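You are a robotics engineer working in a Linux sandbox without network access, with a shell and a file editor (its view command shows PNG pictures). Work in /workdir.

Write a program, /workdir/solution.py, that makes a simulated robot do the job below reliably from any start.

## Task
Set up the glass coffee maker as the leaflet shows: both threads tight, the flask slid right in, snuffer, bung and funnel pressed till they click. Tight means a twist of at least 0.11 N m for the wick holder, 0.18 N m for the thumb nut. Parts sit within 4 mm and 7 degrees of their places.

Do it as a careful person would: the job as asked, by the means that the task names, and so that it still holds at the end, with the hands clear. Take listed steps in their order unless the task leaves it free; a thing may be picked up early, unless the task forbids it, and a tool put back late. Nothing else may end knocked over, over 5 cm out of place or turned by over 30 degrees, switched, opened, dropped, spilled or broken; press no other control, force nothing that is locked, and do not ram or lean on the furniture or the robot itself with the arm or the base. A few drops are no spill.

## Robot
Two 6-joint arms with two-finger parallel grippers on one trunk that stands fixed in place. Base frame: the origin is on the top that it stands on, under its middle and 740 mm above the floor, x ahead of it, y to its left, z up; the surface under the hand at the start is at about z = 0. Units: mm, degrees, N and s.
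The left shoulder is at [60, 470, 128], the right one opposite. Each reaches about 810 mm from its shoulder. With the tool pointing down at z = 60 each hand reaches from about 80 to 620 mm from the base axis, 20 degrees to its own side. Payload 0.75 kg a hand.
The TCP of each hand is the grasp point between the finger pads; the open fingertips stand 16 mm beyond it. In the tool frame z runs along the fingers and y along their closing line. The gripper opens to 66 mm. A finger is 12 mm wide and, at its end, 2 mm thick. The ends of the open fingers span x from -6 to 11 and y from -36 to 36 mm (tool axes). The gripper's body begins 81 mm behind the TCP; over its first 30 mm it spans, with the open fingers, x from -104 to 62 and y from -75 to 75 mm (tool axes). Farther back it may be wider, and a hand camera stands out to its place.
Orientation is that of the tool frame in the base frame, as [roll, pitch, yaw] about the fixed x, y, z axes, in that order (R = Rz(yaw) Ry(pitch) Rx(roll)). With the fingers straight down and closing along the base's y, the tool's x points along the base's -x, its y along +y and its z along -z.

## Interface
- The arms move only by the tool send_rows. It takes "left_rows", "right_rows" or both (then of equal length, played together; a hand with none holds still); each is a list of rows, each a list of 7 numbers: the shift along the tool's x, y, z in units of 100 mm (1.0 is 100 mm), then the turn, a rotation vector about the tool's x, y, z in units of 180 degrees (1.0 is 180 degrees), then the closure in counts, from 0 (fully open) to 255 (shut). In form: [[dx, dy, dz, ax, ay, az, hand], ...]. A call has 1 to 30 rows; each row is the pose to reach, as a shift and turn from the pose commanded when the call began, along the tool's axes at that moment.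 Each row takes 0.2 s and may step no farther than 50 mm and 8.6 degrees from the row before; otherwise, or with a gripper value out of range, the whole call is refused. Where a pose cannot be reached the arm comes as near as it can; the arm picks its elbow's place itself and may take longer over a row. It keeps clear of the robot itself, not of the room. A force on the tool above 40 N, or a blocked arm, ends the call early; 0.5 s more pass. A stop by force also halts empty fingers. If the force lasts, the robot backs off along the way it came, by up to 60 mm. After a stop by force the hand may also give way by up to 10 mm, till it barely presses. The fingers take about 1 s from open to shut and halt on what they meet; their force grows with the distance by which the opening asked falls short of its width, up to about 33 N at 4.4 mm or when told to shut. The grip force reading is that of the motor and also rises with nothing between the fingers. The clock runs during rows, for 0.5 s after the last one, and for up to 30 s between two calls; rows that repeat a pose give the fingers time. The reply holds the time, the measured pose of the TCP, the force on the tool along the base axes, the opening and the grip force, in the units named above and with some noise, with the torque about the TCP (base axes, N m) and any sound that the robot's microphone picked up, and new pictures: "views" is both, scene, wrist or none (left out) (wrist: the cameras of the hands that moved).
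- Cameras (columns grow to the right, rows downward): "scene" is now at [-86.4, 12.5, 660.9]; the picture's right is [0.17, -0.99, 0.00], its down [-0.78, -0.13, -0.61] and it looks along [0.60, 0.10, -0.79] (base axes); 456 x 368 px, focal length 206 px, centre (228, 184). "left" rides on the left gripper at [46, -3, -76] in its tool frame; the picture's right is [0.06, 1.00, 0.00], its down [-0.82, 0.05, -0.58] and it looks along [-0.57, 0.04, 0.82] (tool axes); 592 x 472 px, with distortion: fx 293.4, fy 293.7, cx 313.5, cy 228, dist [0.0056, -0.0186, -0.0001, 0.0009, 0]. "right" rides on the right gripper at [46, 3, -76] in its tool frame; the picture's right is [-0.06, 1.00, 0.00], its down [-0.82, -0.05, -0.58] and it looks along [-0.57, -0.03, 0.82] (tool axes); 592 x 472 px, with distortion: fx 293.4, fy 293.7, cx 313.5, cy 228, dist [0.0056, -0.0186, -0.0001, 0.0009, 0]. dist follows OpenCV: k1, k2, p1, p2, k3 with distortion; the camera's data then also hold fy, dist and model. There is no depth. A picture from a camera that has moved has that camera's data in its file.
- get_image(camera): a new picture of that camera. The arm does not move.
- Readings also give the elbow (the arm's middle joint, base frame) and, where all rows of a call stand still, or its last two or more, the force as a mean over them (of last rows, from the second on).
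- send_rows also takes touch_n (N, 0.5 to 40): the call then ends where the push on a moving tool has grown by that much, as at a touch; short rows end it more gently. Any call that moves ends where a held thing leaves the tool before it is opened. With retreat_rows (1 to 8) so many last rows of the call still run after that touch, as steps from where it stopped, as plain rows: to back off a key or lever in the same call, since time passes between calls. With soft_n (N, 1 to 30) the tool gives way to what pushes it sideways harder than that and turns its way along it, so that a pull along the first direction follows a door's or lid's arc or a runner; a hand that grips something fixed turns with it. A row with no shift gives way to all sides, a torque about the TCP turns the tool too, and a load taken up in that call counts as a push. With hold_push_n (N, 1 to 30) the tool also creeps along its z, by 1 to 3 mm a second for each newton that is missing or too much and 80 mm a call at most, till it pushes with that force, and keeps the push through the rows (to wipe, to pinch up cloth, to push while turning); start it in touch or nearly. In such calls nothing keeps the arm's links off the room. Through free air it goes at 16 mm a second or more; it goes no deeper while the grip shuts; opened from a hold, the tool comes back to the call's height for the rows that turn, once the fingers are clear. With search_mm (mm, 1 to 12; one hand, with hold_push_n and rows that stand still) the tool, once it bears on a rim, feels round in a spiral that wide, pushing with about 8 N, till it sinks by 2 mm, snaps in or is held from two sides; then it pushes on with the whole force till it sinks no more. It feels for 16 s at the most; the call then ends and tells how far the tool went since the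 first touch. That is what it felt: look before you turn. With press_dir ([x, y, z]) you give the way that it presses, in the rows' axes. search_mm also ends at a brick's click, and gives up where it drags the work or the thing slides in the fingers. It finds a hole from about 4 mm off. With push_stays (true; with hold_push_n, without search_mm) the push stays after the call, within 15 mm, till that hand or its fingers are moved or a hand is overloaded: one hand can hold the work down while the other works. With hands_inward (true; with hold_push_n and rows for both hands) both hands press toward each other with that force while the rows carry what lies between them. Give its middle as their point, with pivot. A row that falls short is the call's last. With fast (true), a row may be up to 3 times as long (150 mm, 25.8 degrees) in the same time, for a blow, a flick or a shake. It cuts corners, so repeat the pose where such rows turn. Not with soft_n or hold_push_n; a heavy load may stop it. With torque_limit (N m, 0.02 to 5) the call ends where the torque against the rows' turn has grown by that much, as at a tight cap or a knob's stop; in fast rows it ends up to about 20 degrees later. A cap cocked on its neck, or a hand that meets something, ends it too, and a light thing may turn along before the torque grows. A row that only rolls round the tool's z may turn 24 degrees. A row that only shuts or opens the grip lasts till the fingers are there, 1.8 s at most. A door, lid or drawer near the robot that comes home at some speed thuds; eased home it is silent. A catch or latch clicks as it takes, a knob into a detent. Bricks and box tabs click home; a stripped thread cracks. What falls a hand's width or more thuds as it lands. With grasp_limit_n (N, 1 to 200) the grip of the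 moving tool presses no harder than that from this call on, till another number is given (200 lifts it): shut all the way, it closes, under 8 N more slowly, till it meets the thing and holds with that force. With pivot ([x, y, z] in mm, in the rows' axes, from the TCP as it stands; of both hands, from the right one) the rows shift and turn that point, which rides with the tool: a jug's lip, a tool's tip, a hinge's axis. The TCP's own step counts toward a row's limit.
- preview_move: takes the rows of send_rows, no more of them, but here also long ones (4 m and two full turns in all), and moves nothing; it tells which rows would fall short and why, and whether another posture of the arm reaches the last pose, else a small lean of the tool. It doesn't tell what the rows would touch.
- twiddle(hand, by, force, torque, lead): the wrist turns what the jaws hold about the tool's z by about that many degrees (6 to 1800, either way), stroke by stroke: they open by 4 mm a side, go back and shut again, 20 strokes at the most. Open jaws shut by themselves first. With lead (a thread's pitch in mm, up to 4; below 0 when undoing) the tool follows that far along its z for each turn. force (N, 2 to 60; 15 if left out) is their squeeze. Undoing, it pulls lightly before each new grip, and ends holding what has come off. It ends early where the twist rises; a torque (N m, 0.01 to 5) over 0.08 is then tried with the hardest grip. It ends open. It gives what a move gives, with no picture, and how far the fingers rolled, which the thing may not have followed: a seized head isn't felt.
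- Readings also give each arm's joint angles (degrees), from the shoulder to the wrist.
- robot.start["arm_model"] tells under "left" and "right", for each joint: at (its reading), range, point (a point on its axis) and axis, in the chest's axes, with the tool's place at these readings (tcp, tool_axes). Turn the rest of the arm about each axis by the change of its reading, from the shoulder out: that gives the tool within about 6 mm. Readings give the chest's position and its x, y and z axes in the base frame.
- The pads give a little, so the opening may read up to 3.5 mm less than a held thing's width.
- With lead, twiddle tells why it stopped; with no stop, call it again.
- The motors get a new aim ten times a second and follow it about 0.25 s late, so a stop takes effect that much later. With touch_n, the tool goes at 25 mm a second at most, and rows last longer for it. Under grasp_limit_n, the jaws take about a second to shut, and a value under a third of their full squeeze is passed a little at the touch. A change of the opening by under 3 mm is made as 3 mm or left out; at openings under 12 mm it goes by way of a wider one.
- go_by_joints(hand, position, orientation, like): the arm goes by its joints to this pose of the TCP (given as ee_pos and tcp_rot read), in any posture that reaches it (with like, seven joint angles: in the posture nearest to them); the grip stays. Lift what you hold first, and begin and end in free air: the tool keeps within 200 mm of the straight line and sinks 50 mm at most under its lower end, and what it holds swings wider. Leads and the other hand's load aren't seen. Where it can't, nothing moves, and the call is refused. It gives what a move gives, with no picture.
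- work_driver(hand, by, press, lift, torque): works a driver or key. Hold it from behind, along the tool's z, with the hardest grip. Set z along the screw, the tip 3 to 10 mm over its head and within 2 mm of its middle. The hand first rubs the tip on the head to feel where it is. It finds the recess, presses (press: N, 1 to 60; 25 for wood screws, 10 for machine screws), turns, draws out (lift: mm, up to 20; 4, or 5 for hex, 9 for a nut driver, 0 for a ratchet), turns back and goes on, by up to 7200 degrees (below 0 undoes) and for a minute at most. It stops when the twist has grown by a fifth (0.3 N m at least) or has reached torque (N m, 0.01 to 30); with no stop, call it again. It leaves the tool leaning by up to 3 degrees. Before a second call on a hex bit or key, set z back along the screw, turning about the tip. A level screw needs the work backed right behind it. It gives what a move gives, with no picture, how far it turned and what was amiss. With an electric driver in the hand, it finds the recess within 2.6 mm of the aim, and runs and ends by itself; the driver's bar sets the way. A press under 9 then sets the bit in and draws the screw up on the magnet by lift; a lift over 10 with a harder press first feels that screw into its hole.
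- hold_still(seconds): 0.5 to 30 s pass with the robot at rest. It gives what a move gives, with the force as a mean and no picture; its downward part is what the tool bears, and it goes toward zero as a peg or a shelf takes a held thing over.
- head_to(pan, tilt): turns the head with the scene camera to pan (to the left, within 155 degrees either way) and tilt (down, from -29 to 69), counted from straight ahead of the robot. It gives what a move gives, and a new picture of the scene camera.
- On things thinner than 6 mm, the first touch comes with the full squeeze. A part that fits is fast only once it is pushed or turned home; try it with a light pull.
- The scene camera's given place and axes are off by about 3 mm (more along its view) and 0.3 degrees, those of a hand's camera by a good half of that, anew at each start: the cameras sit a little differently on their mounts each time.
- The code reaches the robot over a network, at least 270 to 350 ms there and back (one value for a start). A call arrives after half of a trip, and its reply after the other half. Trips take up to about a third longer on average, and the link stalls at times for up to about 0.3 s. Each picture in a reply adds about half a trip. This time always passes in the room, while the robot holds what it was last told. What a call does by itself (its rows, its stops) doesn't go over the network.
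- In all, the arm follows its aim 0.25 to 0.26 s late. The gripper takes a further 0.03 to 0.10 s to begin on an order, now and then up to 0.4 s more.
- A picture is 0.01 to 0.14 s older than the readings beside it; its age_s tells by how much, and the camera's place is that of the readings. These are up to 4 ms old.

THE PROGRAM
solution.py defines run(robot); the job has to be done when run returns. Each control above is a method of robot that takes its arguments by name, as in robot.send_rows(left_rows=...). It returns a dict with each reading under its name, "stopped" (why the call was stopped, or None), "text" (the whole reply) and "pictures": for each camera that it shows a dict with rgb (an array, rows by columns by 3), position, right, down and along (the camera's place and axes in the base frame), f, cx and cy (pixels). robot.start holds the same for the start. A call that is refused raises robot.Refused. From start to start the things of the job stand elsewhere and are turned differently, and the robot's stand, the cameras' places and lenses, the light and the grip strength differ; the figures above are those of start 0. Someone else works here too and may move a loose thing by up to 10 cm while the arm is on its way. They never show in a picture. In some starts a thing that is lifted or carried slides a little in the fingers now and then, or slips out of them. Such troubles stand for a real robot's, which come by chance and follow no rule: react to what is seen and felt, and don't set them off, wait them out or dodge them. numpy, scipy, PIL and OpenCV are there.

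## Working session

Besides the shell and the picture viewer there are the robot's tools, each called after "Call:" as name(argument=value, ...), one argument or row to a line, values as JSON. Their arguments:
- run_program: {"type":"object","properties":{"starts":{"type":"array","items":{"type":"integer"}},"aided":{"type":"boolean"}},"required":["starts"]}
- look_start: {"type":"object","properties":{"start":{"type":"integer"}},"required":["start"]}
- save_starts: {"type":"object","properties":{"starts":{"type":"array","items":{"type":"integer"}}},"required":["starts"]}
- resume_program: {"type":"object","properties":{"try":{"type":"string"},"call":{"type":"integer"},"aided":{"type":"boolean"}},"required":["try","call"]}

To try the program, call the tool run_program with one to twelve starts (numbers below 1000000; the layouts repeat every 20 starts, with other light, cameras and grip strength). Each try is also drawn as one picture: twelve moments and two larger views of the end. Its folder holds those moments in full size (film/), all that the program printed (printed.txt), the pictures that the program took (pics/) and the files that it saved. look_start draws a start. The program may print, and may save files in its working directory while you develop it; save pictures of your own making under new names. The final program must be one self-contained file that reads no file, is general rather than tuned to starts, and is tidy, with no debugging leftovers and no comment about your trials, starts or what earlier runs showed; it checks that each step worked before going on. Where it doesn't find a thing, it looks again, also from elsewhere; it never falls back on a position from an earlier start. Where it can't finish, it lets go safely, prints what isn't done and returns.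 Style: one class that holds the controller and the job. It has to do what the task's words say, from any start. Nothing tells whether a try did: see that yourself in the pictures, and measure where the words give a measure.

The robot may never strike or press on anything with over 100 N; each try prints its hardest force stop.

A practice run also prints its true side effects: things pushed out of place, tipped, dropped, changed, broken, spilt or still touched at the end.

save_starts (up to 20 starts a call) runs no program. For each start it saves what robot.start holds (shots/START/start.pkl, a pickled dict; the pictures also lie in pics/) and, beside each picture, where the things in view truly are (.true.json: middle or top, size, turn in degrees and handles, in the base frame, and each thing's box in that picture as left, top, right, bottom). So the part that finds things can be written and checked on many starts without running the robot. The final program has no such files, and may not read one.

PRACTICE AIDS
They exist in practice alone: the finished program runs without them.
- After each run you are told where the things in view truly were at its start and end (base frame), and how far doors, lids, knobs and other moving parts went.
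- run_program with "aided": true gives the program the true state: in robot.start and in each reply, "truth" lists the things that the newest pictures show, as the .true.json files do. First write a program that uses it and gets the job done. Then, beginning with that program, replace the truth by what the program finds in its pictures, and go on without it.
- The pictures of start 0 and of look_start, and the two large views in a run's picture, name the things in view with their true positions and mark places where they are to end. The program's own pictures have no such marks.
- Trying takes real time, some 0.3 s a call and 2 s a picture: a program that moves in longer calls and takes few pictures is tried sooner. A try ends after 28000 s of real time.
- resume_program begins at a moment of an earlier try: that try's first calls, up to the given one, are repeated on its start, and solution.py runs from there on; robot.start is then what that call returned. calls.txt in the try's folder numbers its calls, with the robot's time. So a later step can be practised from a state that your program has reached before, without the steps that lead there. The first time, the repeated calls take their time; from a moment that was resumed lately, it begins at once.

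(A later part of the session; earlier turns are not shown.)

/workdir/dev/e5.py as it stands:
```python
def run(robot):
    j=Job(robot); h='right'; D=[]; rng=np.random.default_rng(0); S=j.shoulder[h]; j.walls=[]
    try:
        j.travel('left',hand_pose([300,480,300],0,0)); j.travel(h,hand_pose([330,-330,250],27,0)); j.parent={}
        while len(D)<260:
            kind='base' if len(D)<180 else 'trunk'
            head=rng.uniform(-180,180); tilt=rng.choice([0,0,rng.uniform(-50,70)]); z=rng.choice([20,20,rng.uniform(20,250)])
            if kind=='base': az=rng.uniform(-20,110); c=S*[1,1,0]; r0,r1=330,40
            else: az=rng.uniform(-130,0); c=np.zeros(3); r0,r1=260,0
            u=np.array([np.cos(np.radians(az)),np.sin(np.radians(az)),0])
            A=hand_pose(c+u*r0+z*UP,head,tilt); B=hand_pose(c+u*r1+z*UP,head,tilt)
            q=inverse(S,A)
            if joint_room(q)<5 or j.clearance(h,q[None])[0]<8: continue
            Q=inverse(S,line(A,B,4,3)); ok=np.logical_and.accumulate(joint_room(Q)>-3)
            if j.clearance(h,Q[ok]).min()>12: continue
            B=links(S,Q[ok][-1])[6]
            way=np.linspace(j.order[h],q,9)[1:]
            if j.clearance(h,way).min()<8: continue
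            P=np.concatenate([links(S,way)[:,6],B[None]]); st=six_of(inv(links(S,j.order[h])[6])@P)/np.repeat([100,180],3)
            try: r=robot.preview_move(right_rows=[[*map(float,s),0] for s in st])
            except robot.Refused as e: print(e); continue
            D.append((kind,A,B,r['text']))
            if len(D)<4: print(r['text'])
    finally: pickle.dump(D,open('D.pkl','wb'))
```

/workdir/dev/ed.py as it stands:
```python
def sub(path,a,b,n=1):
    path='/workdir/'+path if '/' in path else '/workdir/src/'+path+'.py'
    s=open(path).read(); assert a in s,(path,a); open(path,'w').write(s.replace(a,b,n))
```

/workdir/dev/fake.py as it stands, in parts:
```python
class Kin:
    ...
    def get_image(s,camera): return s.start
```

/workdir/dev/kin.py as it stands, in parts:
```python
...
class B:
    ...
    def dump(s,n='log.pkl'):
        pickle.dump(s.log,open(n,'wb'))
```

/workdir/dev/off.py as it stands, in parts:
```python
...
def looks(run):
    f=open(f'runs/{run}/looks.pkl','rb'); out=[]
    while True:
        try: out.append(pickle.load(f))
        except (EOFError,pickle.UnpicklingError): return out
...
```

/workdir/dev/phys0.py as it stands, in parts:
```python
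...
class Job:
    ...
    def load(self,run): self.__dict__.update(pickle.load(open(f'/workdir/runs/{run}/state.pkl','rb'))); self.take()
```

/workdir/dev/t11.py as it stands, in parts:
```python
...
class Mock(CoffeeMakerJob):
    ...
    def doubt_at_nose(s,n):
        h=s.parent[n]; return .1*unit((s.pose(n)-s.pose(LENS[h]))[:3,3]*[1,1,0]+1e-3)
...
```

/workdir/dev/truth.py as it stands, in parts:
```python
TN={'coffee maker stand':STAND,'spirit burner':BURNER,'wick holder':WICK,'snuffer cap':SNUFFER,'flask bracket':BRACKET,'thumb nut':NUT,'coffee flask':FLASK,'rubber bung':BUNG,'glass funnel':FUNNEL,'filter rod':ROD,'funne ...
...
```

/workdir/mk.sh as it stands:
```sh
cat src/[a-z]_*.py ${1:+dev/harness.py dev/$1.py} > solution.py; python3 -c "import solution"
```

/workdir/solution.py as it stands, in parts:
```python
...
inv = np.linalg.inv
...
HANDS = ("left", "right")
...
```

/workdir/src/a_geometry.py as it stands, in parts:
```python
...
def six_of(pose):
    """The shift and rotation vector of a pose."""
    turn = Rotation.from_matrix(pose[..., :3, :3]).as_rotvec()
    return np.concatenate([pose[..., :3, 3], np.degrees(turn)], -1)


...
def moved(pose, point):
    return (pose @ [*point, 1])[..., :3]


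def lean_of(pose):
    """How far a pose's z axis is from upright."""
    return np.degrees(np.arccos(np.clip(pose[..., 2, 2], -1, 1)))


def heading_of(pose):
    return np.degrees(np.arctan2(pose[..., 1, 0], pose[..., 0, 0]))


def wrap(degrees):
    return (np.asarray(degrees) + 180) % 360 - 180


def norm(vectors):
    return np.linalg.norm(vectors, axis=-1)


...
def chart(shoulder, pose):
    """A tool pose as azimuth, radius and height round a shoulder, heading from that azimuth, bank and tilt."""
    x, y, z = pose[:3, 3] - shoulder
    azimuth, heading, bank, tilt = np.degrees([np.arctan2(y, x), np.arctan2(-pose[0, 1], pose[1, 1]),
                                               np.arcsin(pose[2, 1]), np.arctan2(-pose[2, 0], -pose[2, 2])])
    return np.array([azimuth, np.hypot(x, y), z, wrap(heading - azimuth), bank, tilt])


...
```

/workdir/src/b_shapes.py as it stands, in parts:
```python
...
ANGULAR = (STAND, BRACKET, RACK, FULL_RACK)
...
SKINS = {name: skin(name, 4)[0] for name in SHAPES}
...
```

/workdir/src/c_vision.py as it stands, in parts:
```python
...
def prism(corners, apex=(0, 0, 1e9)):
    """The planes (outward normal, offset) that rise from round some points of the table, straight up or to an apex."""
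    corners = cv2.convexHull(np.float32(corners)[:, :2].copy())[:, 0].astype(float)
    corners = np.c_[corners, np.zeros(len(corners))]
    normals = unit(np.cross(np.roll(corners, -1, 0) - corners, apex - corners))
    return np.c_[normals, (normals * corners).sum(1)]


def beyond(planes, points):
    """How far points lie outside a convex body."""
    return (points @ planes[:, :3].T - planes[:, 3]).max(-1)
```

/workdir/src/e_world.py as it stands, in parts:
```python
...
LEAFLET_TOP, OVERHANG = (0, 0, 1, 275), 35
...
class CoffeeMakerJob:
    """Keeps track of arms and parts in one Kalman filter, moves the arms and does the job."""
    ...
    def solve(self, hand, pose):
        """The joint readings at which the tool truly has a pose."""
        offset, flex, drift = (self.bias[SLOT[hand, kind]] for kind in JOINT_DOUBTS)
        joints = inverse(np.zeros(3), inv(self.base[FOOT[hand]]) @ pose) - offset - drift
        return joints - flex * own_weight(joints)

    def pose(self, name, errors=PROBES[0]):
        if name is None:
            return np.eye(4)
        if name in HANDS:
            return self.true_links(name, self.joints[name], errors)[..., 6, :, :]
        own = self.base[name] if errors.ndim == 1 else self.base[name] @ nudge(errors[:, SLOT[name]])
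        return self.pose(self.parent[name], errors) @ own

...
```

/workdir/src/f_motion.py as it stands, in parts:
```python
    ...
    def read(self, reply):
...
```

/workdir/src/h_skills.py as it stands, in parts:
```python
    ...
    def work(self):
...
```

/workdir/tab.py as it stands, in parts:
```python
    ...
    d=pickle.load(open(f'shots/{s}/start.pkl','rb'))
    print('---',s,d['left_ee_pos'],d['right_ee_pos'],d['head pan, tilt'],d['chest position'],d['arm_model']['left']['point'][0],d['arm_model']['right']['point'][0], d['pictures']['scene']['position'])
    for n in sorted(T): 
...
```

```bash
cd /workdir && ls dev && cat dev/harness.py dev/m1.py dev/t11.py dev/t12.py dev/t14.py dev/off.py dev/fake.py dev/truth.py dev/ed.py
```

```text
R.pkl
an1.py
an2.py
an3.py
an4.py
an5.py
base0.py
bp.py
cal.pkl
cal0.py
cal1.py
col.pkl
col.py
col2.py
dev
e1.py
e10.py
e11.py
e12.py
e13.py
e14.py
e15.py
e16.py
e2.py
e3.py
e4.py
e5.py
e6.py
e7.py
e8.py
e9.py
ed.py
fake.py
fo.py
fo1.py
harness.py
kin.py
kin0.py
lay.py
m1.py
mot0.py
off.py
ov.py
phys0.py
pics
plot.py
runs
sc.py
sc1.py
sc2.py
sc3.py
sc4.py
show.py
t1.py
t10.py
t11.py
t12.py
t13.py
t14.py
t2.py
t3.py
t4.py
t5.py
t6.py
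t7.py
t8.py
t9.py
truth.py
tsurvey.py
vis0.py
zoom.py


import pickle, time, os, copy, traceback, resource
exec(open('/workdir/dev/truth.py').read())
KEYS=('parent','base','bias','doubt','joints','gap','opening','table','leaflet','wood','read_tool','order','slack','shoulder')
class Dev(CoffeeMakerJob):
    def __init__(self,robot):
        self.truth={}; self.calls=0; self.nlook=0; self.t0=time.time(); self.file=open('looks.pkl','wb'); self.tag=''
        CoffeeMakerJob.__init__(self,robot)
    def take(self,r):
        for t in r.get('truth',[]):
            if t['name'] in TN: self.truth[TN[t['name']]]=t
    def read(self,r):
        CoffeeMakerJob.read(self,r); self.take(r)
        odd=[l for l in r['text'].split('\n') if l and not l.startswith(('left_','right_','clock','chest','head','truth','left joints','right joints','taken'))]
        if odd and self.calls: print('   ~',r['clock'],*[o[:200] for o in odd],flush=True)
        self.calls+=1
    def state(self): return copy.deepcopy({k:getattr(self,k) for k in KEYS})
    def view(self,camera,picture=None):
        r=self.robot.get_image(camera=camera); self.calls+=1; self.take(r); p=r['pictures'][camera]; self.nlook+=1
        pickle.dump(dict(camera=camera,picture={**p,'rgb':cv2.imencode('.png',p['rgb'])[1]},state=self.state(),truth=r.get('truth'),tag=self.tag,call=self.calls-1),self.file); self.file.flush()
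        print(f"  look {self.nlook-1} {camera} call {self.calls-1} t{self.reply['clock']:.0f} wall {time.time()-self.t0:.0f}",flush=True)
        return CoffeeMakerJob.view(self,camera,p)
    def err(self,n):
        t=self.truth.get(n)
        if t is None: return ''
        c=moved(self.pose(n),(SKINS[n].min(0)+SKINS[n].max(0))/2*[n in ANGULAR,0,1])
        return f"err{(c-t['centre']).round(1)} tilt {lean_of(self.pose(n)):.1f}/{t['tilt']}"+(f" yaw {wrap(heading_of(self.pose(n))-t['yaw']):.1f}" if n in ANGULAR else '')
    def sight(self,view,name):
        self.last=None; ok=CoffeeMakerJob.sight(self,view,name)
        if self.last:
            f,m,e,prior,spread=self.last; d=six_of(inv(prior)@f.pose)
            print(f"    {name:13s}{'ok' if ok else 'NO'} n{f.shown} fit{f.fit:.2f} ev{e:.0f} chi{d@np.linalg.solve(spread,d):.0f} d{norm(f.pose[:3,3]):.0f} mv{d.round(1)}",self.err(name),flush=True)
        return ok

def run(robot):
    j=Dev(robot); print('pid',os.getpid(),time.time())
    try:
        j.begin(); print({n:j.err(n) for n in THINGS if n in j.parent})
        big=[STAND,LID,BUNG,BURNER,FLASK,BRACKET]
        for h in HANDS:
            S=j.pose(STAND)[:3,3]
            j.peer(h,S,300); j.look(h,big)
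            for n in ((RACK,LID,BUNG) if j.hand_for(j.pose(FLASK)[:3,3])==h else (WICK,SNUFFER,NUT)):
                if n in j.truth:
                    j.peer(h,np.array(j.truth[n]['centre'])*[1,1,.5],260); j.look(h,big)
            j.peer(h,S,200,heading=heading_of(j.pose(h))+180+100); j.look(h,big)
            for g in (40,20,0):
                j.opening[h]=g; j.send(h,j.order[h][None]); j.look(h,big)
            j.opening[h]=66; j.park(h); print(h,j.bias[SLOT[h,'offset']],np.sqrt(np.diag(j.doubt)[SLOT[h,'offset']]))
    except Exception: traceback.print_exc()
    print('end',time.time(),time.process_time(),resource.getrusage(0).ru_maxrss)
exec(open('dev/tsurvey.py').read()); exec(open('dev/fake.py').read())
class Mock(CoffeeMakerJob):
    def look(s,c): return SimpleNamespace(seen=list(THINGS))
    def press(s,*a): s.heard='snap'
    def allow_slip(s,*a): pass
    def doubt_at_nose(s,n):
        h=s.parent[n]; return .1*unit((s.pose(n)-s.pose(LENS[h]))[:3,3]*[1,1,0]+1e-3)
    def shut_on(s,h,n,g):
        s.robot.width[h]=STEPS[n].width; CoffeeMakerJob.shut_on(s,h,n,g); s.robot.width[h]=0 if s.mode=='screw' else s.robot.width[h]
    def grip(s,h,o):
        if o: s.robot.width[h]=0
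        CoffeeMakerJob.grip(s,h,o)
    def twist(s,h): return max(0,s.turned[s.cur]-THREADS[s.cur].run)*THREADS[s.cur].stiffness if s.opening[h]==0 else 0
    def go_to_best(s,h,p,c):
        b=CoffeeMakerJob.go_to_best(s,h,p,c); f=sys._getframe(1).f_code.co_name
        if f!='park':
            ch=chart(s.shoulder[h],p[b]); e=''
            if f=='peer': r=s.pose(LENS[h])[:3,3]-sys._getframe(1).f_locals['point']; e=f" d{norm(r):.0f} el{np.degrees(np.arcsin(r[2]/norm(r))):.0f}"
            s.out.append(f"{f[:4]} {h[0]} t{ch[5]:.0f} c{c[b]:.0f}{e}")
        return b
    def persist(s,a,n):
        def b(n):
            try: a(n)
            except RuntimeError as e:
                import traceback; raise RuntimeError(str(e)+' in '+traceback.extract_tb(e.__traceback__)[2].name+'/'+traceback.extract_tb(e.__traceback__)[-3].name)
        return CoffeeMakerJob.persist(s,b,n)
    def widest_stroke(s,n):
        h,g=CoffeeMakerJob.widest_stroke(s,n); s.out.append(f'span{5*len(g)-5}'); return h,g
Kin.hold_still=lambda s,**a:dict(s.r); Kin.Refused=KeyError
def setup(k):
    r=Kin(k); j=Mock(r); j.out=[]
    j.put(LENS['scene'],None,lens_pose(r.start['pictures']['scene']),np.ones(6)); j.survey_table(j.view('scene',r.start['pictures']['scene']))
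    j.sides={17:(-660,560),0:(-575,660),4:(-575,660),10:(-575,660)}.get(k%20,(-600,600))
    for h in HANDS: j.bias[SLOT[h,'flex']]=0
    for n,T in layout(k).items():
        if n in THINGS and n not in IN_RACK: j.put(n,None,T,np.ones(6))
    j.lost=set(); return r,j
if __name__=='__main__':
  for k in map(int,sys.argv[1:]):
    r,j=setup(k); t0=time.time(); print('== layout',k)
    try:
        for n in STEPS:
            j.cur=n; j.out=[]; c0=r.r['clock']; t1=time.time(); j.mode='put'; j.persist(j.install,n)
            if n in THREADS: j.mode='screw'; j.persist(j.screw,n)
            print(f"  {n[:7]:8}{r.r['clock']-c0:4.0f}s {time.time()-t1:3.0f}cpu",' | '.join(j.out),flush=True)
    except RuntimeError as e: print('FAIL',e,j.out)
    print('total',round(r.r['clock']),r.calls,round(time.time()-t0))
exec(open('dev/t11.py').read().split("if __name__")[0])
def why(j,h,P,**kw):
    q=j.solve(h,P); jr=joint_room(q).min(-1); room=j.clearance(h,q.reshape(-1,6),**kw).reshape(*q.shape[:2],-1); cl=room.min((1,2))
    b=np.argmax(np.minimum(jr,2)*3+cl); return f"jr{jr[b]:.0f} cl{cl[b]:.1f} ball{np.unravel_index(room[b].argmin(),room[b].shape)} t{chart(j.shoulder[h],P[b,0])[5]:.0f}".replace('np.int64','')
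for k,name in eval(sys.argv[1]):
    r,j=setup(k)
    for n in STEPS:
        if n==name: break
        j.put(n,STEPS[n].base,STEPS[n].seat,np.ones(6))
    print('layout',k,name,j.pose(name)[:3,3],heading_of(j.pose(name)).round(),'stand',j.pose(STAND)[:3,3],heading_of(j.pose(STAND)).round(),'leaf',[round(-beyond(j.leaflet,j.pose(n)[:3,3])) for n in(name,STAND)])
    G=np.vstack([g for _,g in grasps_of(name)]); st=STEPS[name]
    for h in HANDS:
        print(' ',h,'pick',why(j,h,backed((j.pose(name)@G)[:,None],[0,25,70]),riders=finger_balls(min(st.width+24,66)),partner=[]),'| place',why(j,h,j.pose(st.base)@shift(approach(name))@st.seat@G[:,None],riders=finger_balls(loose_gap(name)),partner=[],ignore=[name]))
exec(open('dev/off.py').read())
for r in ('037_start1','037_start17','037_start20','037_start9'):
    l=looks(r)[0]; k=int(r.split('start')[1]); l['state'].pop('table'); l['state'].pop('leaflet'); j,v,im=restore(l); j.survey_table(v)
    print(r,j.sides,j.table.round().tolist(),len(j.leaflet),[t for t in l['truth'] if t['name']=='leaflet'])
    g=np.mgrid[-400:800:5,-700:700:5,:1].reshape(3,-1).T
    for z in (0,100,200,265):
        p=g[beyond(j.leaflet,g+z*UP)<0]; print('  z',z,p.min(0)[:2] if len(p) else '',p.max(0)[:2] if len(p) else '')
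exec(open('dev/tsurvey.py').read())
import copy
def looks(run):
    f=open(f'runs/{run}/looks.pkl','rb'); out=[]
    while True:
        try: out.append(pickle.load(f))
        except (EOFError,pickle.UnpicklingError): return out
def restore(l,j=None):
    if j is None: j=CoffeeMakerJob(Fake(1)); j.__dict__.update(copy.deepcopy(l['state']))
    else:
        for h in HANDS: j.forget_drift(h,l['state']['joints'][h]-j.joints[h])
        for k in ('joints','gap'): setattr(j,k,copy.deepcopy(l['state'][k]))
    p={**l['picture'],'rgb':cv2.imdecode(l['picture']['rgb'],1)}
    return j,j.view(l['camera'],p),np.ascontiguousarray(p['rgb'][...,::-1])
class Kin:
    """perfect kinematic robot, no pictures but the start's"""
    def __init__(s,k):
        s.start=pickle.load(open(f'shots/{k}/start.pkl','rb')); s.r=dict(s.start); s.r['stopped']=None; s.r['text']=''; s.rows=0; s.calls=0; s.width={}
        s.sh={'left':np.array([60.,470,128]),'right':np.array([60.,-470,128])}; s.q={}; s.cmd={}
        for h in HANDS:
            T=shift(s.r[h+'_ee_pos']); T[:3,:3]=Rotation.from_euler('xyz',s.r[h+'_tcp_rot'],degrees=True).as_matrix()
            s.q[h]=inverse(s.sh[h],T); s.cmd[h]=links(s.sh[h],s.q[h]-SAG*own_weight(s.q[h]))[6]
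    def send_rows(s,**a):
        s.calls+=1
        for h in HANDS:
            if h+'_rows' in a:
                R=np.array(a[h+'_rows']); s.rows+=len(R); T=s.cmd[h]@nudge(R[:,:6]*np.repeat([100,180],3)); s.cmd[h]=T[-1]
                for q in inverse(s.sh[h],T):
                    q=q+SAG*own_weight(q+SAG*own_weight(q)); assert np.abs(q-s.q[h]).max()<25,(q,s.q[h]); s.q[h]=np.clip(s.q[h],q-FRICTION,q+FRICTION)
                T=links(s.sh[h],s.q[h])[6]; s.r[h+'_ee_pos']=T[:3,3]; s.r[h+'_tcp_rot']=Rotation.from_matrix(T[:3,:3]).as_euler('xyz',degrees=True); s.r[h+'_finger_gap']=max(66*(1-R[-1,6]/255),s.width.get(h,0))
        s.r['clock']=s.rows*.2+s.calls*.85
        return dict(s.r)
    def head_to(s,**a): return dict(s.r)
    def get_image(s,camera): return s.start
TN={'coffee maker stand':STAND,'spirit burner':BURNER,'wick holder':WICK,'snuffer cap':SNUFFER,'flask bracket':BRACKET,'thumb nut':NUT,'coffee flask':FLASK,'rubber bung':BUNG,'glass funnel':FUNNEL,'filter rod':ROD,'funnel lid':LID,'funnel holder':RACK,'leaflet':'leaflet'}
def truth_pose(t):
    n=TN[t['name']]; T=shift(*t['centre'][:2],t['foot_top_z'][0])@spin(Z,t['yaw'])
    return T@shift({STAND:15,BRACKET:-45.4}.get(n,0),0,0)
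def layout(s):
    import glob,json
    out={}
    for k in (s%20,s%20+20,s%20+40,s):
        for f in glob.glob(f'/workdir/shots/{k}/pics/*.true.json'):
            for t in json.load(open(f))['things']:
                if t['name'] in TN: out[TN[t['name']]]=truth_pose(t)
    if RACK not in out and ROD in out: out[RACK]=shift(out[FUNNEL][:3,3]*[1,1,0])@spin(Z,np.degrees(np.arctan2(*(out[ROD]-out[FUNNEL])[1::-1,3])))@shift(30,0,0)
    if RACK in out: out[FULL_RACK]=out[RACK]
    return out
np.set_printoptions(precision=2,suppress=True,linewidth=200)
DEBUG=False
def sub(path,a,b,n=1):
    path='/workdir/'+path if '/' in path else '/workdir/src/'+path+'.py'
    s=open(path).read(); assert a in s,(path,a); open(path,'w').write(s.replace(a,b,n))
```

```bash
cd /workdir && cat dev/tsurvey.py dev/show.py; python3 - <<'E'
exec(open('dev/off.py').read())
ims=[]
for r in ('037_start20','037_start1'):
    l=looks(r)[0]; ims.append(cv2.resize(cv2.imdecode(l['picture']['rgb'],1)[...,::-1],None,fx=1.7,fy=1.7)); print([t for t in l['truth'] if t['name']=='leaflet'])
cv2.imwrite('pics/a.png',np.hstack(ims))
import json
for k in (0,4,10,17):
    for t in json.load(open(f'shots/{k}/pics/000_scene.true.json'))['things']:
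        if t['name']=='leaflet': print(k,t)
E
```

```text
import sys,pickle,time,json,glob; sys.path.insert(0,'dev')
src=''.join(open(f'src/{f}.py').read() for f in sorted(f[4:-3] for f in glob.glob('src/[a-y]_*.py')))
exec(src); exec(open('dev/truth.py').read())
from show import mosaic
class Fake:
    def __init__(s,k): s.start=pickle.load(open(f'shots/{k}/start.pkl','rb'))
def draw(j,v,im,k,names=None,col=(0,255,0),off=(0,0)):
    for n in names or [n for n in SHAPES if n in j.parent]:
        T=j.within(v.camera,n); m=j.model(v,n,T,count=900)
        for u in project(v,carry(T,m.points)): cv2.circle(im,tuple(((u+.5-off)*k).astype(int)),1,col,-1)
import sys,pickle,cv2,numpy as np
def mosaic(ims,n,out='pics/a.png'):
    H=max(i.shape[0] for i in ims); W=max(i.shape[1] for i in ims)
    ims=[cv2.copyMakeBorder(np.ascontiguousarray(i),0,H-i.shape[0],0,W-i.shape[1],0) for i in ims]
    ims+=[np.zeros_like(ims[0])]*(-len(ims)%n)
    cv2.imwrite(out,np.vstack([np.hstack(ims[k:k+n]) for k in range(0,len(ims),n)]))
if __name__=='__main__':
    L=pickle.load(open(sys.argv[1]+'/log.pkl','rb')); ims=[]
    for i,r in enumerate(L):
        if r.get('tag') and r['pictures']:
            for c,p in r['pictures'].items():
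                im=np.ascontiguousarray(p['rgb'][::-1,::-1,::-1]); cv2.putText(im,f"{i} {r['tag']}",(150,460),0,0.7,(0,255,255),2); ims.append(im[150:,100:460])
    print(len(ims)); mosaic(ims,6)
[]
[]
0 {'name': 'leaflet', 'centre': [174.0, -92.0, 133.0], 'size': [420.0, 193.0, 265.0], 'yaw': 92.0, 'tilt': 0, 'foot_top_z': [0.0, 265.0], 'box': [195, 215, 404, 292]}
4 {'name': 'leaflet', 'centre': [194.0, 19.0, 133.0], 'size': [420.0, 193.0, 265.0], 'yaw': 87.0, 'tilt': 0, 'foot_top_z': [0.0, 265.0], 'box': [122, 209, 341, 296]}
10 {'name': 'leaflet', 'centre': [198.0, 154.0, 133.0], 'size': [420.0, 193.0, 265.0], 'yaw': 92.0, 'tilt': 0, 'foot_top_z': [0.0, 265.0], 'box': [79, 208, 258, 260]}
17 {'name': 'leaflet', 'centre': [499.0, 55.0, 133.0], 'size': [420.0, 193.0, 265.0], 'yaw': -98.0, 'tilt': 0, 'foot_top_z': [0.0, 265.0], 'box': [107, 58, 234, 154]}
```

View /workdir/pics/a.png

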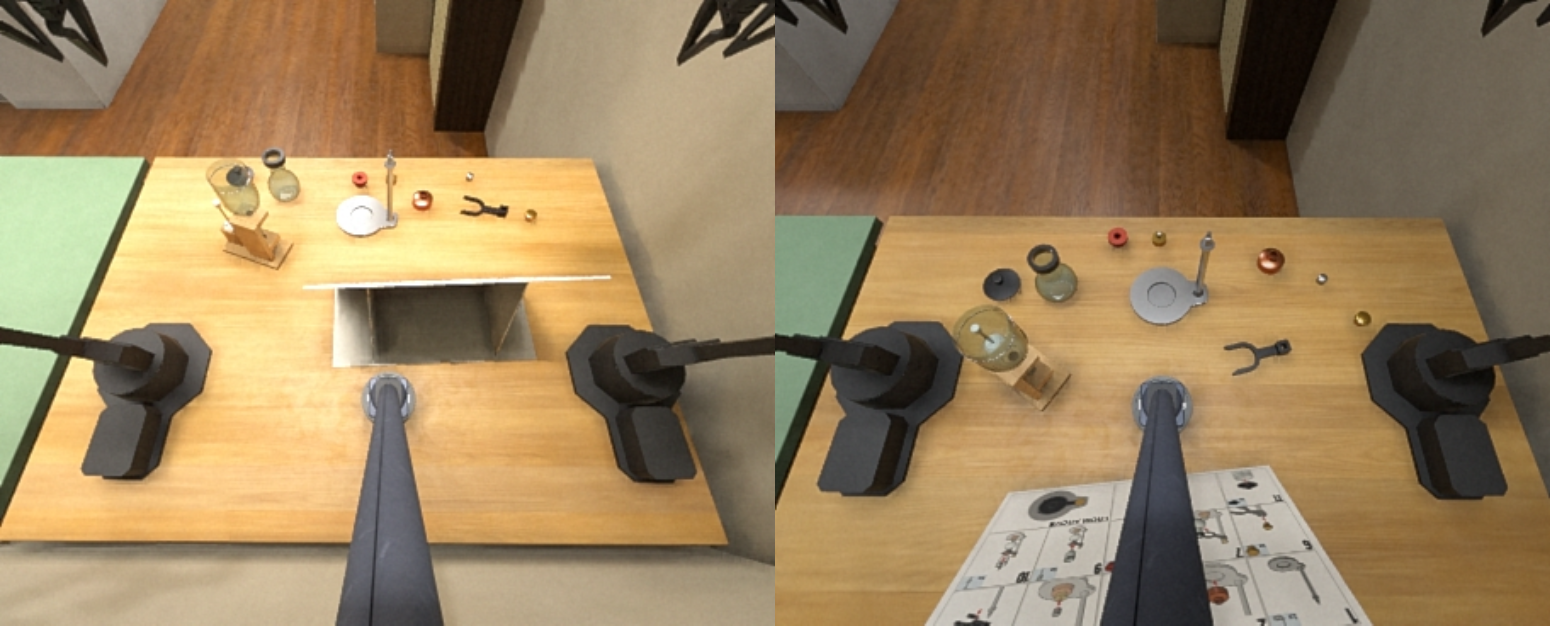

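```bash
cd /workdir && df -h . | tail -1; du -sh runs; ls runs/037_start1 runs/037_start1/pics | head -30; head -12 runs/037_start1/calls.txt | cut -c1-200; cat runs/037_start1/pics/$(ls runs/037_start1/pics | grep -v true | grep json | tail -1)
```

```text
/dev/vda        252G  3.0G   79G   4% /
895M	runs
runs/037_start1:
calls.txt
film
film.png
looks.pkl
pics
printed.txt
solution.py

runs/037_start1/pics:
000_left.json
000_left.png
000_right.json
000_right.png
000_scene.json
000_scene.png
001_scene.json
001_scene.png
005_scene.json
005_scene.png
008_left.json
008_left.png
011_left.json
011_left.png
013_left.json
013_left.png
016_left.json
016_left.png
021_left.json
021_left.png
1 1.3 s head_to
2 5.5 s send_rows
3 9.2 s send_rows
4 9.5 s get_image
5 20.8 s send_rows
6 21.1 s get_image
7 26.3 s send_rows
8 26.7 s get_image
9 30.4 s send_rows
10 30.8 s get_image
11 35.6 s send_rows
12 36.0 s get_image
{"position": [232.5, -13.8, 214.4], "right": [-0.7626, -0.6467, -0.0017], "down": [-0.5887, 0.6932, 0.4159], "along": [-0.2679, 0.3181, -0.9095], "f": 293.4, "cx": 313.5, "cy": 228.0, "fy": 293.7, "dist": [0.0056, -0.0186, -0.0001, 0.0009, 0], "model": "radial", "age_s": 0.024}
```

```bash
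cd /workdir && python3 - <<'E'
import sys; sys.path.insert(0,'dev')
from ed import sub
sub('e_world','''            eye, cut = self.pose(view.camera)[:3, 3], hidden[beyond(self.table, hidden) > -25]
            self.leaflet = np.vstack([prism(hidden), prism(np.vstack([hidden, 2 * cut - eye]), eye), LEAFLET_TOP])
''','''            self.leaflet = np.vstack([prism(hidden), LEAFLET_TOP])
        if len(hidden) and beyond(self.table, hidden).max() < -25:  # seen whole, it ends at the farthest sightline
            eye = self.pose(view.camera)[:3, 3]
            slopes = prism(cv2.boxPoints(cv2.minAreaRect(np.float32(hidden[:, :2]))), eye)
            self.leaflet = np.vstack([self.leaflet, slopes[(slopes[:, :3] @ (hidden.mean(0) - eye * [1, 1, 0])).argmax()]])
''')
E
python3 dev/t14.py
cat > dev/harness.py <<'E'


import pickle, time, os, sys, copy, traceback, resource, glob
exec(open('/workdir/dev/truth.py').read())
KEYS=('parent','base','bias','doubt','joints','gap','opening','table','leaflet','wood','read_tool','order','slack','shoulder','lost','sides','turned','daring','heard')
LOG=open('log.txt','w')
def log(*a): print(*a,file=LOG,flush=True)
class Proxy:
    def __init__(s,robot,calls=0): s.robot=robot; s.calls=calls; s.start=robot.start; s.Refused=robot.Refused; s.truth={}; s.clock=robot.start.get('clock',0); s.take(robot.start)
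    def take(s,r):
        for t in r.get('truth') or []:
            if t['name'] in TN: s.truth[TN[t['name']]]=t
    def __getattr__(s,name):
        def call(**a):
            st=[f.name for f in traceback.extract_stack()[:-1] if f.name not in ('call','run','work','persist','<module>','send','view','step')][-4:]
            try: r=getattr(s.robot,name)(**a)
            except s.Refused as e: log('  REFUSED',name,e); raise
            s.calls+=1; s.take(r); s.clock=r.get('clock',s.clock)
            odd=[l[:230] for l in r['text'].split('\n') if l and not l.startswith(('left_','right_','clock','chest','head','truth','left joints','right joints','taken'))]
            if name!='get_image':
                h='left' if 'left_rows' in a else 'right' if 'right_rows' in a else s.__dict__.get('hand','left'); s.hand=h
                log(f"{s.calls} t{s.clock:.0f} {'/'.join(st)} {h[0]} n{len(a.get(h+'_rows',[]))} p{np.array(r[h+'_ee_pos'])} F{np.array(r[h+'_force'])} T{np.array(r[h+'_torque'])} g{r[h+'_finger_gap']}",*['\n   ~ '+o for o in odd])
            return r
        return call
class Dev(CoffeeMakerJob):
    nlook=0
    def state(self): return copy.deepcopy({k:getattr(self,k) for k in KEYS})
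    def view(self,camera,picture=None):
        r=self.robot.get_image(camera=camera); p=r['pictures'][camera]; self.nlook+=1
        pickle.dump(dict(camera=camera,picture={**p,'rgb':cv2.imencode('.png',p['rgb'])[1]},state=self.state(),truth=r.get('truth'),call=self.robot.calls),LOOKS); LOOKS.flush()
        log(f"{self.robot.calls} LOOK {self.nlook-1} {camera}",'/'.join([f.name for f in traceback.extract_stack()[:-1] if f.name not in('look','step','run','work','persist')][-3:]))
        return CoffeeMakerJob.view(self,camera,p)
    def err(self,n):
        t=self.robot.truth.get(n)
        if t is None: return ''
        c=moved(self.pose(n),(SKINS[n].min(0)+SKINS[n].max(0))/2*[n in ANGULAR,0,1])
        return f"err{(c-t['centre']).round(1)} tilt {lean_of(self.pose(n)):.1f}/{t['tilt']}"+(f" yaw {wrap(heading_of(self.pose(n))-t['yaw']):.1f}" if n in ANGULAR else '')
    def sight(self,view,name):
        self.last=None; ok=CoffeeMakerJob.sight(self,view,name)
        if self.last:
            f,m,e,prior,spread=self.last; d=six_of(inv(prior)@f.pose)
            log(f"      {name:13s}{'ok' if ok else 'NO'} n{f.shown} fit{f.fit:.2f} ev{e:.0f} chi{d@np.linalg.solve(spread,d):.0f} d{norm(f.pose[:3,3]):.0f} mv{d.round(1)}",self.err(name))
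        return ok
    def find(self,view):
        lost=set(self.lost); f=CoffeeMakerJob.find(self,view)
        if lost: log('      lost',sorted(lost),'found',f)
        return f
    def misfit(self,name,offset=np.zeros(3)):
        m=CoffeeMakerJob.misfit(self,name,offset); log('      misfit',name,m[0],f"lean {m[1]:.1f} doubt {norm(self.doubt_at_nose(name)):.2f}"); return m
    def twist(self,hand):
        t=CoffeeMakerJob.twist(self,hand); log(f'      twist {t:.3f}',self.turned); return t
    def go_to_best(self,h,p,c):
        t=time.process_time(); b=CoffeeMakerJob.go_to_best(self,h,p,c); log(f"      went {h} chart{chart(self.shoulder[h],p[b]).round()} cost {c[b]:.0f} cpu {time.process_time()-t:.1f}"); return b
    def persist(self,action,name):
        def step(name):
            pickle.dump(dict(state=self.state(),calls=self.robot.calls,clock=self.robot.clock,read=[self.reply[h+'_ee_pos'] for h in HANDS],step=(action.__name__,name),turn=self.random),open(f'ck_{self.robot.calls}.pkl','wb'))
            log(f'=== {action.__name__} {name} call {self.robot.calls} t{self.robot.clock:.0f} wall {time.time()-T0:.0f} cpu {time.process_time():.0f}')
            try: action(name)
            except Exception as e:
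                log('!!!',traceback.format_exc(limit=-3)); print(f'[{self.robot.calls}]',end=' '); raise
        if self.skip:
            if self.skip!=(action.__name__,name): return
            self.skip=None
        c=self.robot.calls; CoffeeMakerJob.persist(self,step,name); print(f'{name[:4]}@{c}',end=' ',flush=True)
        if STOP==(action.__name__,name): raise SystemExit
    def begin(self):
        if not self.skip: CoffeeMakerJob.begin(self)
    skip=None
LOOKS=open('looks.pkl','wb'); T0=time.time(); STOP=None
def make(robot):
    if robot.start['clock']<1: return Dev(Proxy(robot))
    for f in sorted(glob.glob('/workdir/runs/*/ck_*.pkl'),reverse=True):
        c=pickle.load(open(f,'rb'))
        if all(norm(np.subtract(a,robot.start[h+'_ee_pos']))<.3 for a,h in zip(c['read'],HANDS)) and abs(c['clock']-robot.start['clock'])<3 if 'left_ee_pos' in robot.start else False:
            j=Dev.__new__(Dev); s=pickle.load(open('/workdir/shots/1/start.pkl','rb')); CoffeeMakerJob.__init__(j,SimpleNamespace(start=s))
            j.__dict__.update(c['state']); j.robot=Proxy(robot,c['calls']); j.reply=robot.start; j.random=c['turn']; j.skip=c['step']; print('resumed',f[14:],c['step']); return j
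    raise SystemExit('no checkpoint')
E
cat > dev/m1.py <<'E'

def run(robot):
    j=make(robot)
    try: j.work()
    except SystemExit: pass
    except Exception: print(traceback.format_exc(limit=-2))
    print(f'end t{j.robot.clock:.0f} wall {time.time()-T0:.0f} cpu {time.process_time():.0f}')
E
echo 'STOP=("screw",WICK)' >> dev/m1.py; sh mk.sh m1; rm -f log.txt looks.pkl
```

```text
037_start1 [-615.  615.] [[0.0, 1.0, 0.0, 615.0], [-1.0, 0.0, 0.0, 400.0], [0.0, -1.0, 0.0, 615.0], [1.0, -0.0, 0.0, 425.0]] 17 []
  z 0 [-280 -265] [-90 320]
  z 100 [-255 -265] [-85 320]
  z 200 [-225 -250] [-85 305]
  z 265 [-205 -240] [-85 295]
037_start17 [-660.  560.] [[0.0, 1.0, 0.0, 560.0], [-1.0, 0.0, 0.0, 70.0], [0.0, -1.0, 0.0, 660.0], [1.0, -0.0, 0.0, 800.0]] 17 []
  z 0 [ 390 -215] [785 355]
  z 100 [ 385 -215] [785 355]
  z 200 [ 385 -215] [785 355]
  z 265 [ 385 -215] [785 355]
037_start20 [-570.  665.] [[0.0, 1.0, 0.0, 665.0], [-1.0, 0.0, 0.0, 230.0], [0.0, -1.0, 0.0, 570.0], [1.0, -0.0, 0.0, 670.0]] 15 []
  z 0 [  80 -295] [280 120]
  z 100 [  75 -295] [225 120]
  z 200 [  75 -295] [170 120]
  z 265 [  75 -295] [130 120]
037_start9 [-615.  615.] [[0.0, 1.0, 0.0, 615.0], [-1.0, 0.0, 0.0, 400.0], [0.0, -1.0, 0.0, 615.0], [1.0, -0.0, 0.0, 420.0]] 21 []
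  z 0 [-350 -260] [-85 380]
  z 100 [-335 -260] [-80 380]
  z 200 [-295 -240] [-80 365]
  z 265 [-270 -225] [-80 355]
```

```bash
cd /workdir && python3 - <<'E'
import sys; sys.path.insert(0,'dev')
from ed import sub
sub('e_world','''if len(hidden) and beyond(self.table, hidden).max() < -25:''','''if len(hidden) and beyond(self.table, hidden).max() < -25 < hidden[:, 0].min():''')
E
sh mk.sh m1; rm -f log.txt looks.pkl
```

```text
(no output)
```

Call:
run_program(
  starts=[1,9,17],
  aided=true,
)

```text
start 1: the program ran to its end; ended at 1000 s after 601 calls; force stops 0; side effects: none; picture: runs/038_start1/film.png
truly, at the start (base frame, mm): coffee maker stand middle [221.0, -12.0, 104.0], turned 94.0 degrees; spirit burner middle [297.0, -221.0, 18.0], turned 106.0 degrees; flask bracket middle [101.0, -177.0, 10.0], turned 104.0 degrees; coffee flask middle [233.0, 204.0, 63.0], turned 69.0 degrees; filter rod middle [100.0, 288.0, 75.0], turned 57.0 degrees; funnel lid middle [243.0, 323.0, 17.0], turned 119.0 degrees; wick holder middle [354.0, 8.0, 14.0], turned 67.0 degrees; snuffer cap middle [257.0, -321.0, 9.0], turned 61.0 degrees; thumb nut middle [168.0, -379.0, 12.0], turned 70.0 degrees; rubber bung middle [351.0, 95.0, 12.0], turned 110.0 degrees; glass funnel middle [56.0, 221.0, 127.0], turned 57.0 degrees; funnel holder middle [70.0, 248.0, 65.0], turned 57.0 degrees
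truly, at the end (base frame, mm): coffee maker stand middle [150.0, 3.0, 104.0], turned 91.0 degrees; spirit burner middle [150.0, 18.0, 24.0], turned 23.0 degrees; flask bracket middle [101.0, -177.0, 10.0], turned 104.0 degrees; coffee flask middle [233.0, 204.0, 63.0], turned 69.0 degrees; filter rod middle [100.0, 288.0, 75.0], turned 57.0 degrees; funnel lid middle [243.0, 323.0, 17.0], turned 119.0 degrees; wick holder middle [150.0, 18.0, 46.0], turned 124.0 degrees; snuffer cap middle [257.0, -321.0, 9.0], turned 61.0 degrees; thumb nut middle [168.0, -379.0, 12.0], turned 70.0 degrees; rubber bung middle [351.0, 95.0, 12.0], turned 110.0 degrees; glass funnel middle [56.0, 221.0, 127.0], turned 57.0 degrees; funnel holder middle [70.0, 248.0, 65.0], turned 57.0 degrees; leaflet middle [-205.0, 25.0, 133.0], turned 96.0 degrees
burn@11 [43] wick holder: no clear way for the right arm
wick@43 [598] wick holder: the wick holder does not get tight
[601] wick holder: neither hand has room to turn the wick holder
[601] wick holder: neither hand has room to turn the wick holder
[601] wick holder: neither hand has room to turn the wick holder
[601] wick holder: neither hand has room to turn the wick holder
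[601] wick holder: neither hand has room to turn the wick holder
[601] wick holder: neither hand has room to turn the wick holder
[601] wick holder: neither hand has room to turn the wick holder
Traceback (most recent call last):
  File "solution.py", line 1698, in persist
    c=self.robot.calls; CoffeeMakerJob.persist(self,step,name); print(f'{name[:4]}@{c}',end=' ',flush=True)
                        ~~~~~~~~~~~~~~~~~~~~~~^^^^^^^^^^^^^^^^
  File "solution.py", line 1624, in persist
    raise RuntimeError(f"gave up on the {name}")
RuntimeError: gave up on the wick holder

end t1000 wall 727 cpu 67

start 9: the program ran to its end; ended at 921 s after 536 calls; force stops 0; side effects: none; picture: runs/038_start9/film.png
truly, at the start (base frame, mm): coffee maker stand middle [201.0, -10.0, 104.0], turned 83.0 degrees; spirit burner middle [309.0, -216.0, 18.0], turned 76.0 degrees; flask bracket middle [193.0, -228.0, 10.0], turned 71.0 degrees; coffee flask middle [231.0, 193.0, 63.0], turned 110.0 degrees; filter rod middle [34.0, 308.0, 75.0], turned 109.0 degrees; funnel lid middle [360.0, 212.0, 17.0], turned 86.0 degrees; wick holder middle [346.0, -16.0, 14.0], turned 82.0 degrees; snuffer cap middle [369.0, -272.0, 9.0], turned 96.0 degrees; thumb nut middle [175.0, -351.0, 12.0], turned 92.0 degrees; rubber bung middle [341.0, 62.0, 12.0], turned 70.0 degrees; glass funnel middle [60.0, 233.0, 127.0], turned 109.0 degrees; funnel holder middle [46.0, 260.0, 65.0], turned 109.0 degrees
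truly, at the end (base frame, mm): coffee maker stand middle [201.0, -9.0, 104.0], turned 81.0 degrees; spirit burner middle [204.0, 6.0, 24.0], turned -62.0 degrees; flask bracket middle [193.0, -228.0, 10.0], turned 71.0 degrees; coffee flask middle [231.0, 193.0, 63.0], turned 110.0 degrees; filter rod middle [34.0, 308.0, 75.0], turned 109.0 degrees; funnel lid middle [360.0, 212.0, 17.0], turned 86.0 degrees; wick holder middle [204.0, 6.0, 46.0], turned -39.0 degrees; thumb nut middle [175.0, -351.0, 12.0], turned 92.0 degrees; rubber bung middle [341.0, 62.0, 12.0], turned 70.0 degrees; glass funnel middle [60.0, 233.0, 127.0], turned 109.0 degrees; funnel holder middle [46.0, 260.0, 65.0], turned 109.0 degrees; leaflet middle [-202.0, 50.0, 133.0], turned 98.0 degrees
burn@15 wick@49 [533] wick holder: the wick holder does not get tight
[536] wick holder: neither hand has room to turn the wick holder
[536] wick holder: neither hand has room to turn the wick holder
[536] wick holder: neither hand has room to turn the wick holder
[536] wick holder: neither hand has room to turn the wick holder
[536] wick holder: neither hand has room to turn the wick holder
[536] wick holder: neither hand has room to turn the wick holder
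[536] wick holder: neither hand has room to turn the wick holder
Traceback (most recent call last):
  File "solution.py", line 1698, in persist
    c=self.robot.calls; CoffeeMakerJob.persist(self,step,name); print(f'{name[:4]}@{c}',end=' ',flush=True)
                        ~~~~~~~~~~~~~~~~~~~~~~^^^^^^^^^^^^^^^^
  File "solution.py", line 1624, in persist
    raise RuntimeError(f"gave up on the {name}")
RuntimeError: gave up on the wick holder

end t921 wall 668 cpu 64

start 17: the program ran to its end; ended at 1092 s after 664 calls; force stops 0; side effects: none; picture: runs/038_start17/film.png
truly, at the start (base frame, mm): coffee maker stand middle [205.0, -12.0, 104.0], turned -130.0 degrees; spirit burner middle [-26.0, 125.0, 18.0], turned -89.0 degrees; flask bracket middle [151.0, 172.0, 10.0], turned -62.0 degrees; coffee flask middle [112.0, -210.0, 63.0], turned -106.0 degrees; filter rod middle [278.0, -371.0, 75.0], turned -123.0 degrees; funnel lid middle [9.0, -322.0, 17.0], turned -107.0 degrees; wick holder middle [44.0, 101.0, 14.0], turned -114.0 degrees; snuffer cap middle [15.0, 208.0, 9.0], turned -71.0 degrees; thumb nut middle [110.0, 301.0, 12.0], turned -63.0 degrees; rubber bung middle [49.0, -94.0, 12.0], turned -108.0 degrees; glass funnel middle [321.0, -304.0, 127.0], turned -123.0 degrees; leaflet middle [499.0, 55.0, 133.0], turned -98.0 degrees; funnel holder middle [308.0, -331.0, 65.0], turned -123.0 degrees
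truly, at the end (base frame, mm): coffee maker stand middle [202.0, -9.0, 104.0], turned -131.0 degrees; spirit burner middle [192.0, -20.0, 24.0], turned -125.0 degrees; flask bracket middle [151.0, 172.0, 10.0], turned -62.0 degrees; coffee flask middle [112.0, -210.0, 63.0], turned -106.0 degrees; filter rod middle [278.0, -371.0, 75.0], turned -123.0 degrees; funnel lid middle [9.0, -322.0, 17.0], turned -107.0 degrees; wick holder middle [192.0, -20.0, 46.0], turned -120.0 degrees; snuffer cap middle [15.0, 208.0, 9.0], turned -71.0 degrees; thumb nut middle [110.0, 301.0, 12.0], turned -63.0 degrees; rubber bung middle [49.0, -94.0, 12.0], turned -108.0 degrees; glass funnel middle [321.0, -304.0, 127.0], turned -123.0 degrees; leaflet middle [499.0, 55.0, 133.0], turned -98.0 degrees; funnel holder middle [308.0, -331.0, 65.0], turned -123.0 degrees
burn@11 wick@52 [661] wick holder: the wick holder does not get tight
[664] wick holder: neither hand has room to turn the wick holder
[664] wick holder: neither hand has room to turn the wick holder
[664] wick holder: neither hand has room to turn the wick holder
[664] wick holder: neither hand has room to turn the wick holder
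[664] wick holder: neither hand has room to turn the wick holder
[664] wick holder: neither hand has room to turn the wick holder
[664] wick holder: neither hand has room to turn the wick holder
Traceback (most recent call last):
  File "solution.py", line 1698, in persist
    c=self.robot.calls; CoffeeMakerJob.persist(self,step,name); print(f'{name[:4]}@{c}',end=' ',flush=True)
                        ~~~~~~~~~~~~~~~~~~~~~~^^^^^^^^^^^^^^^^
  File "solution.py", line 1624, in persist
    raise RuntimeError(f"gave up on the {name}")
RuntimeError: gave up on the wick holder

end t1091 wall 793 cpu 63
```

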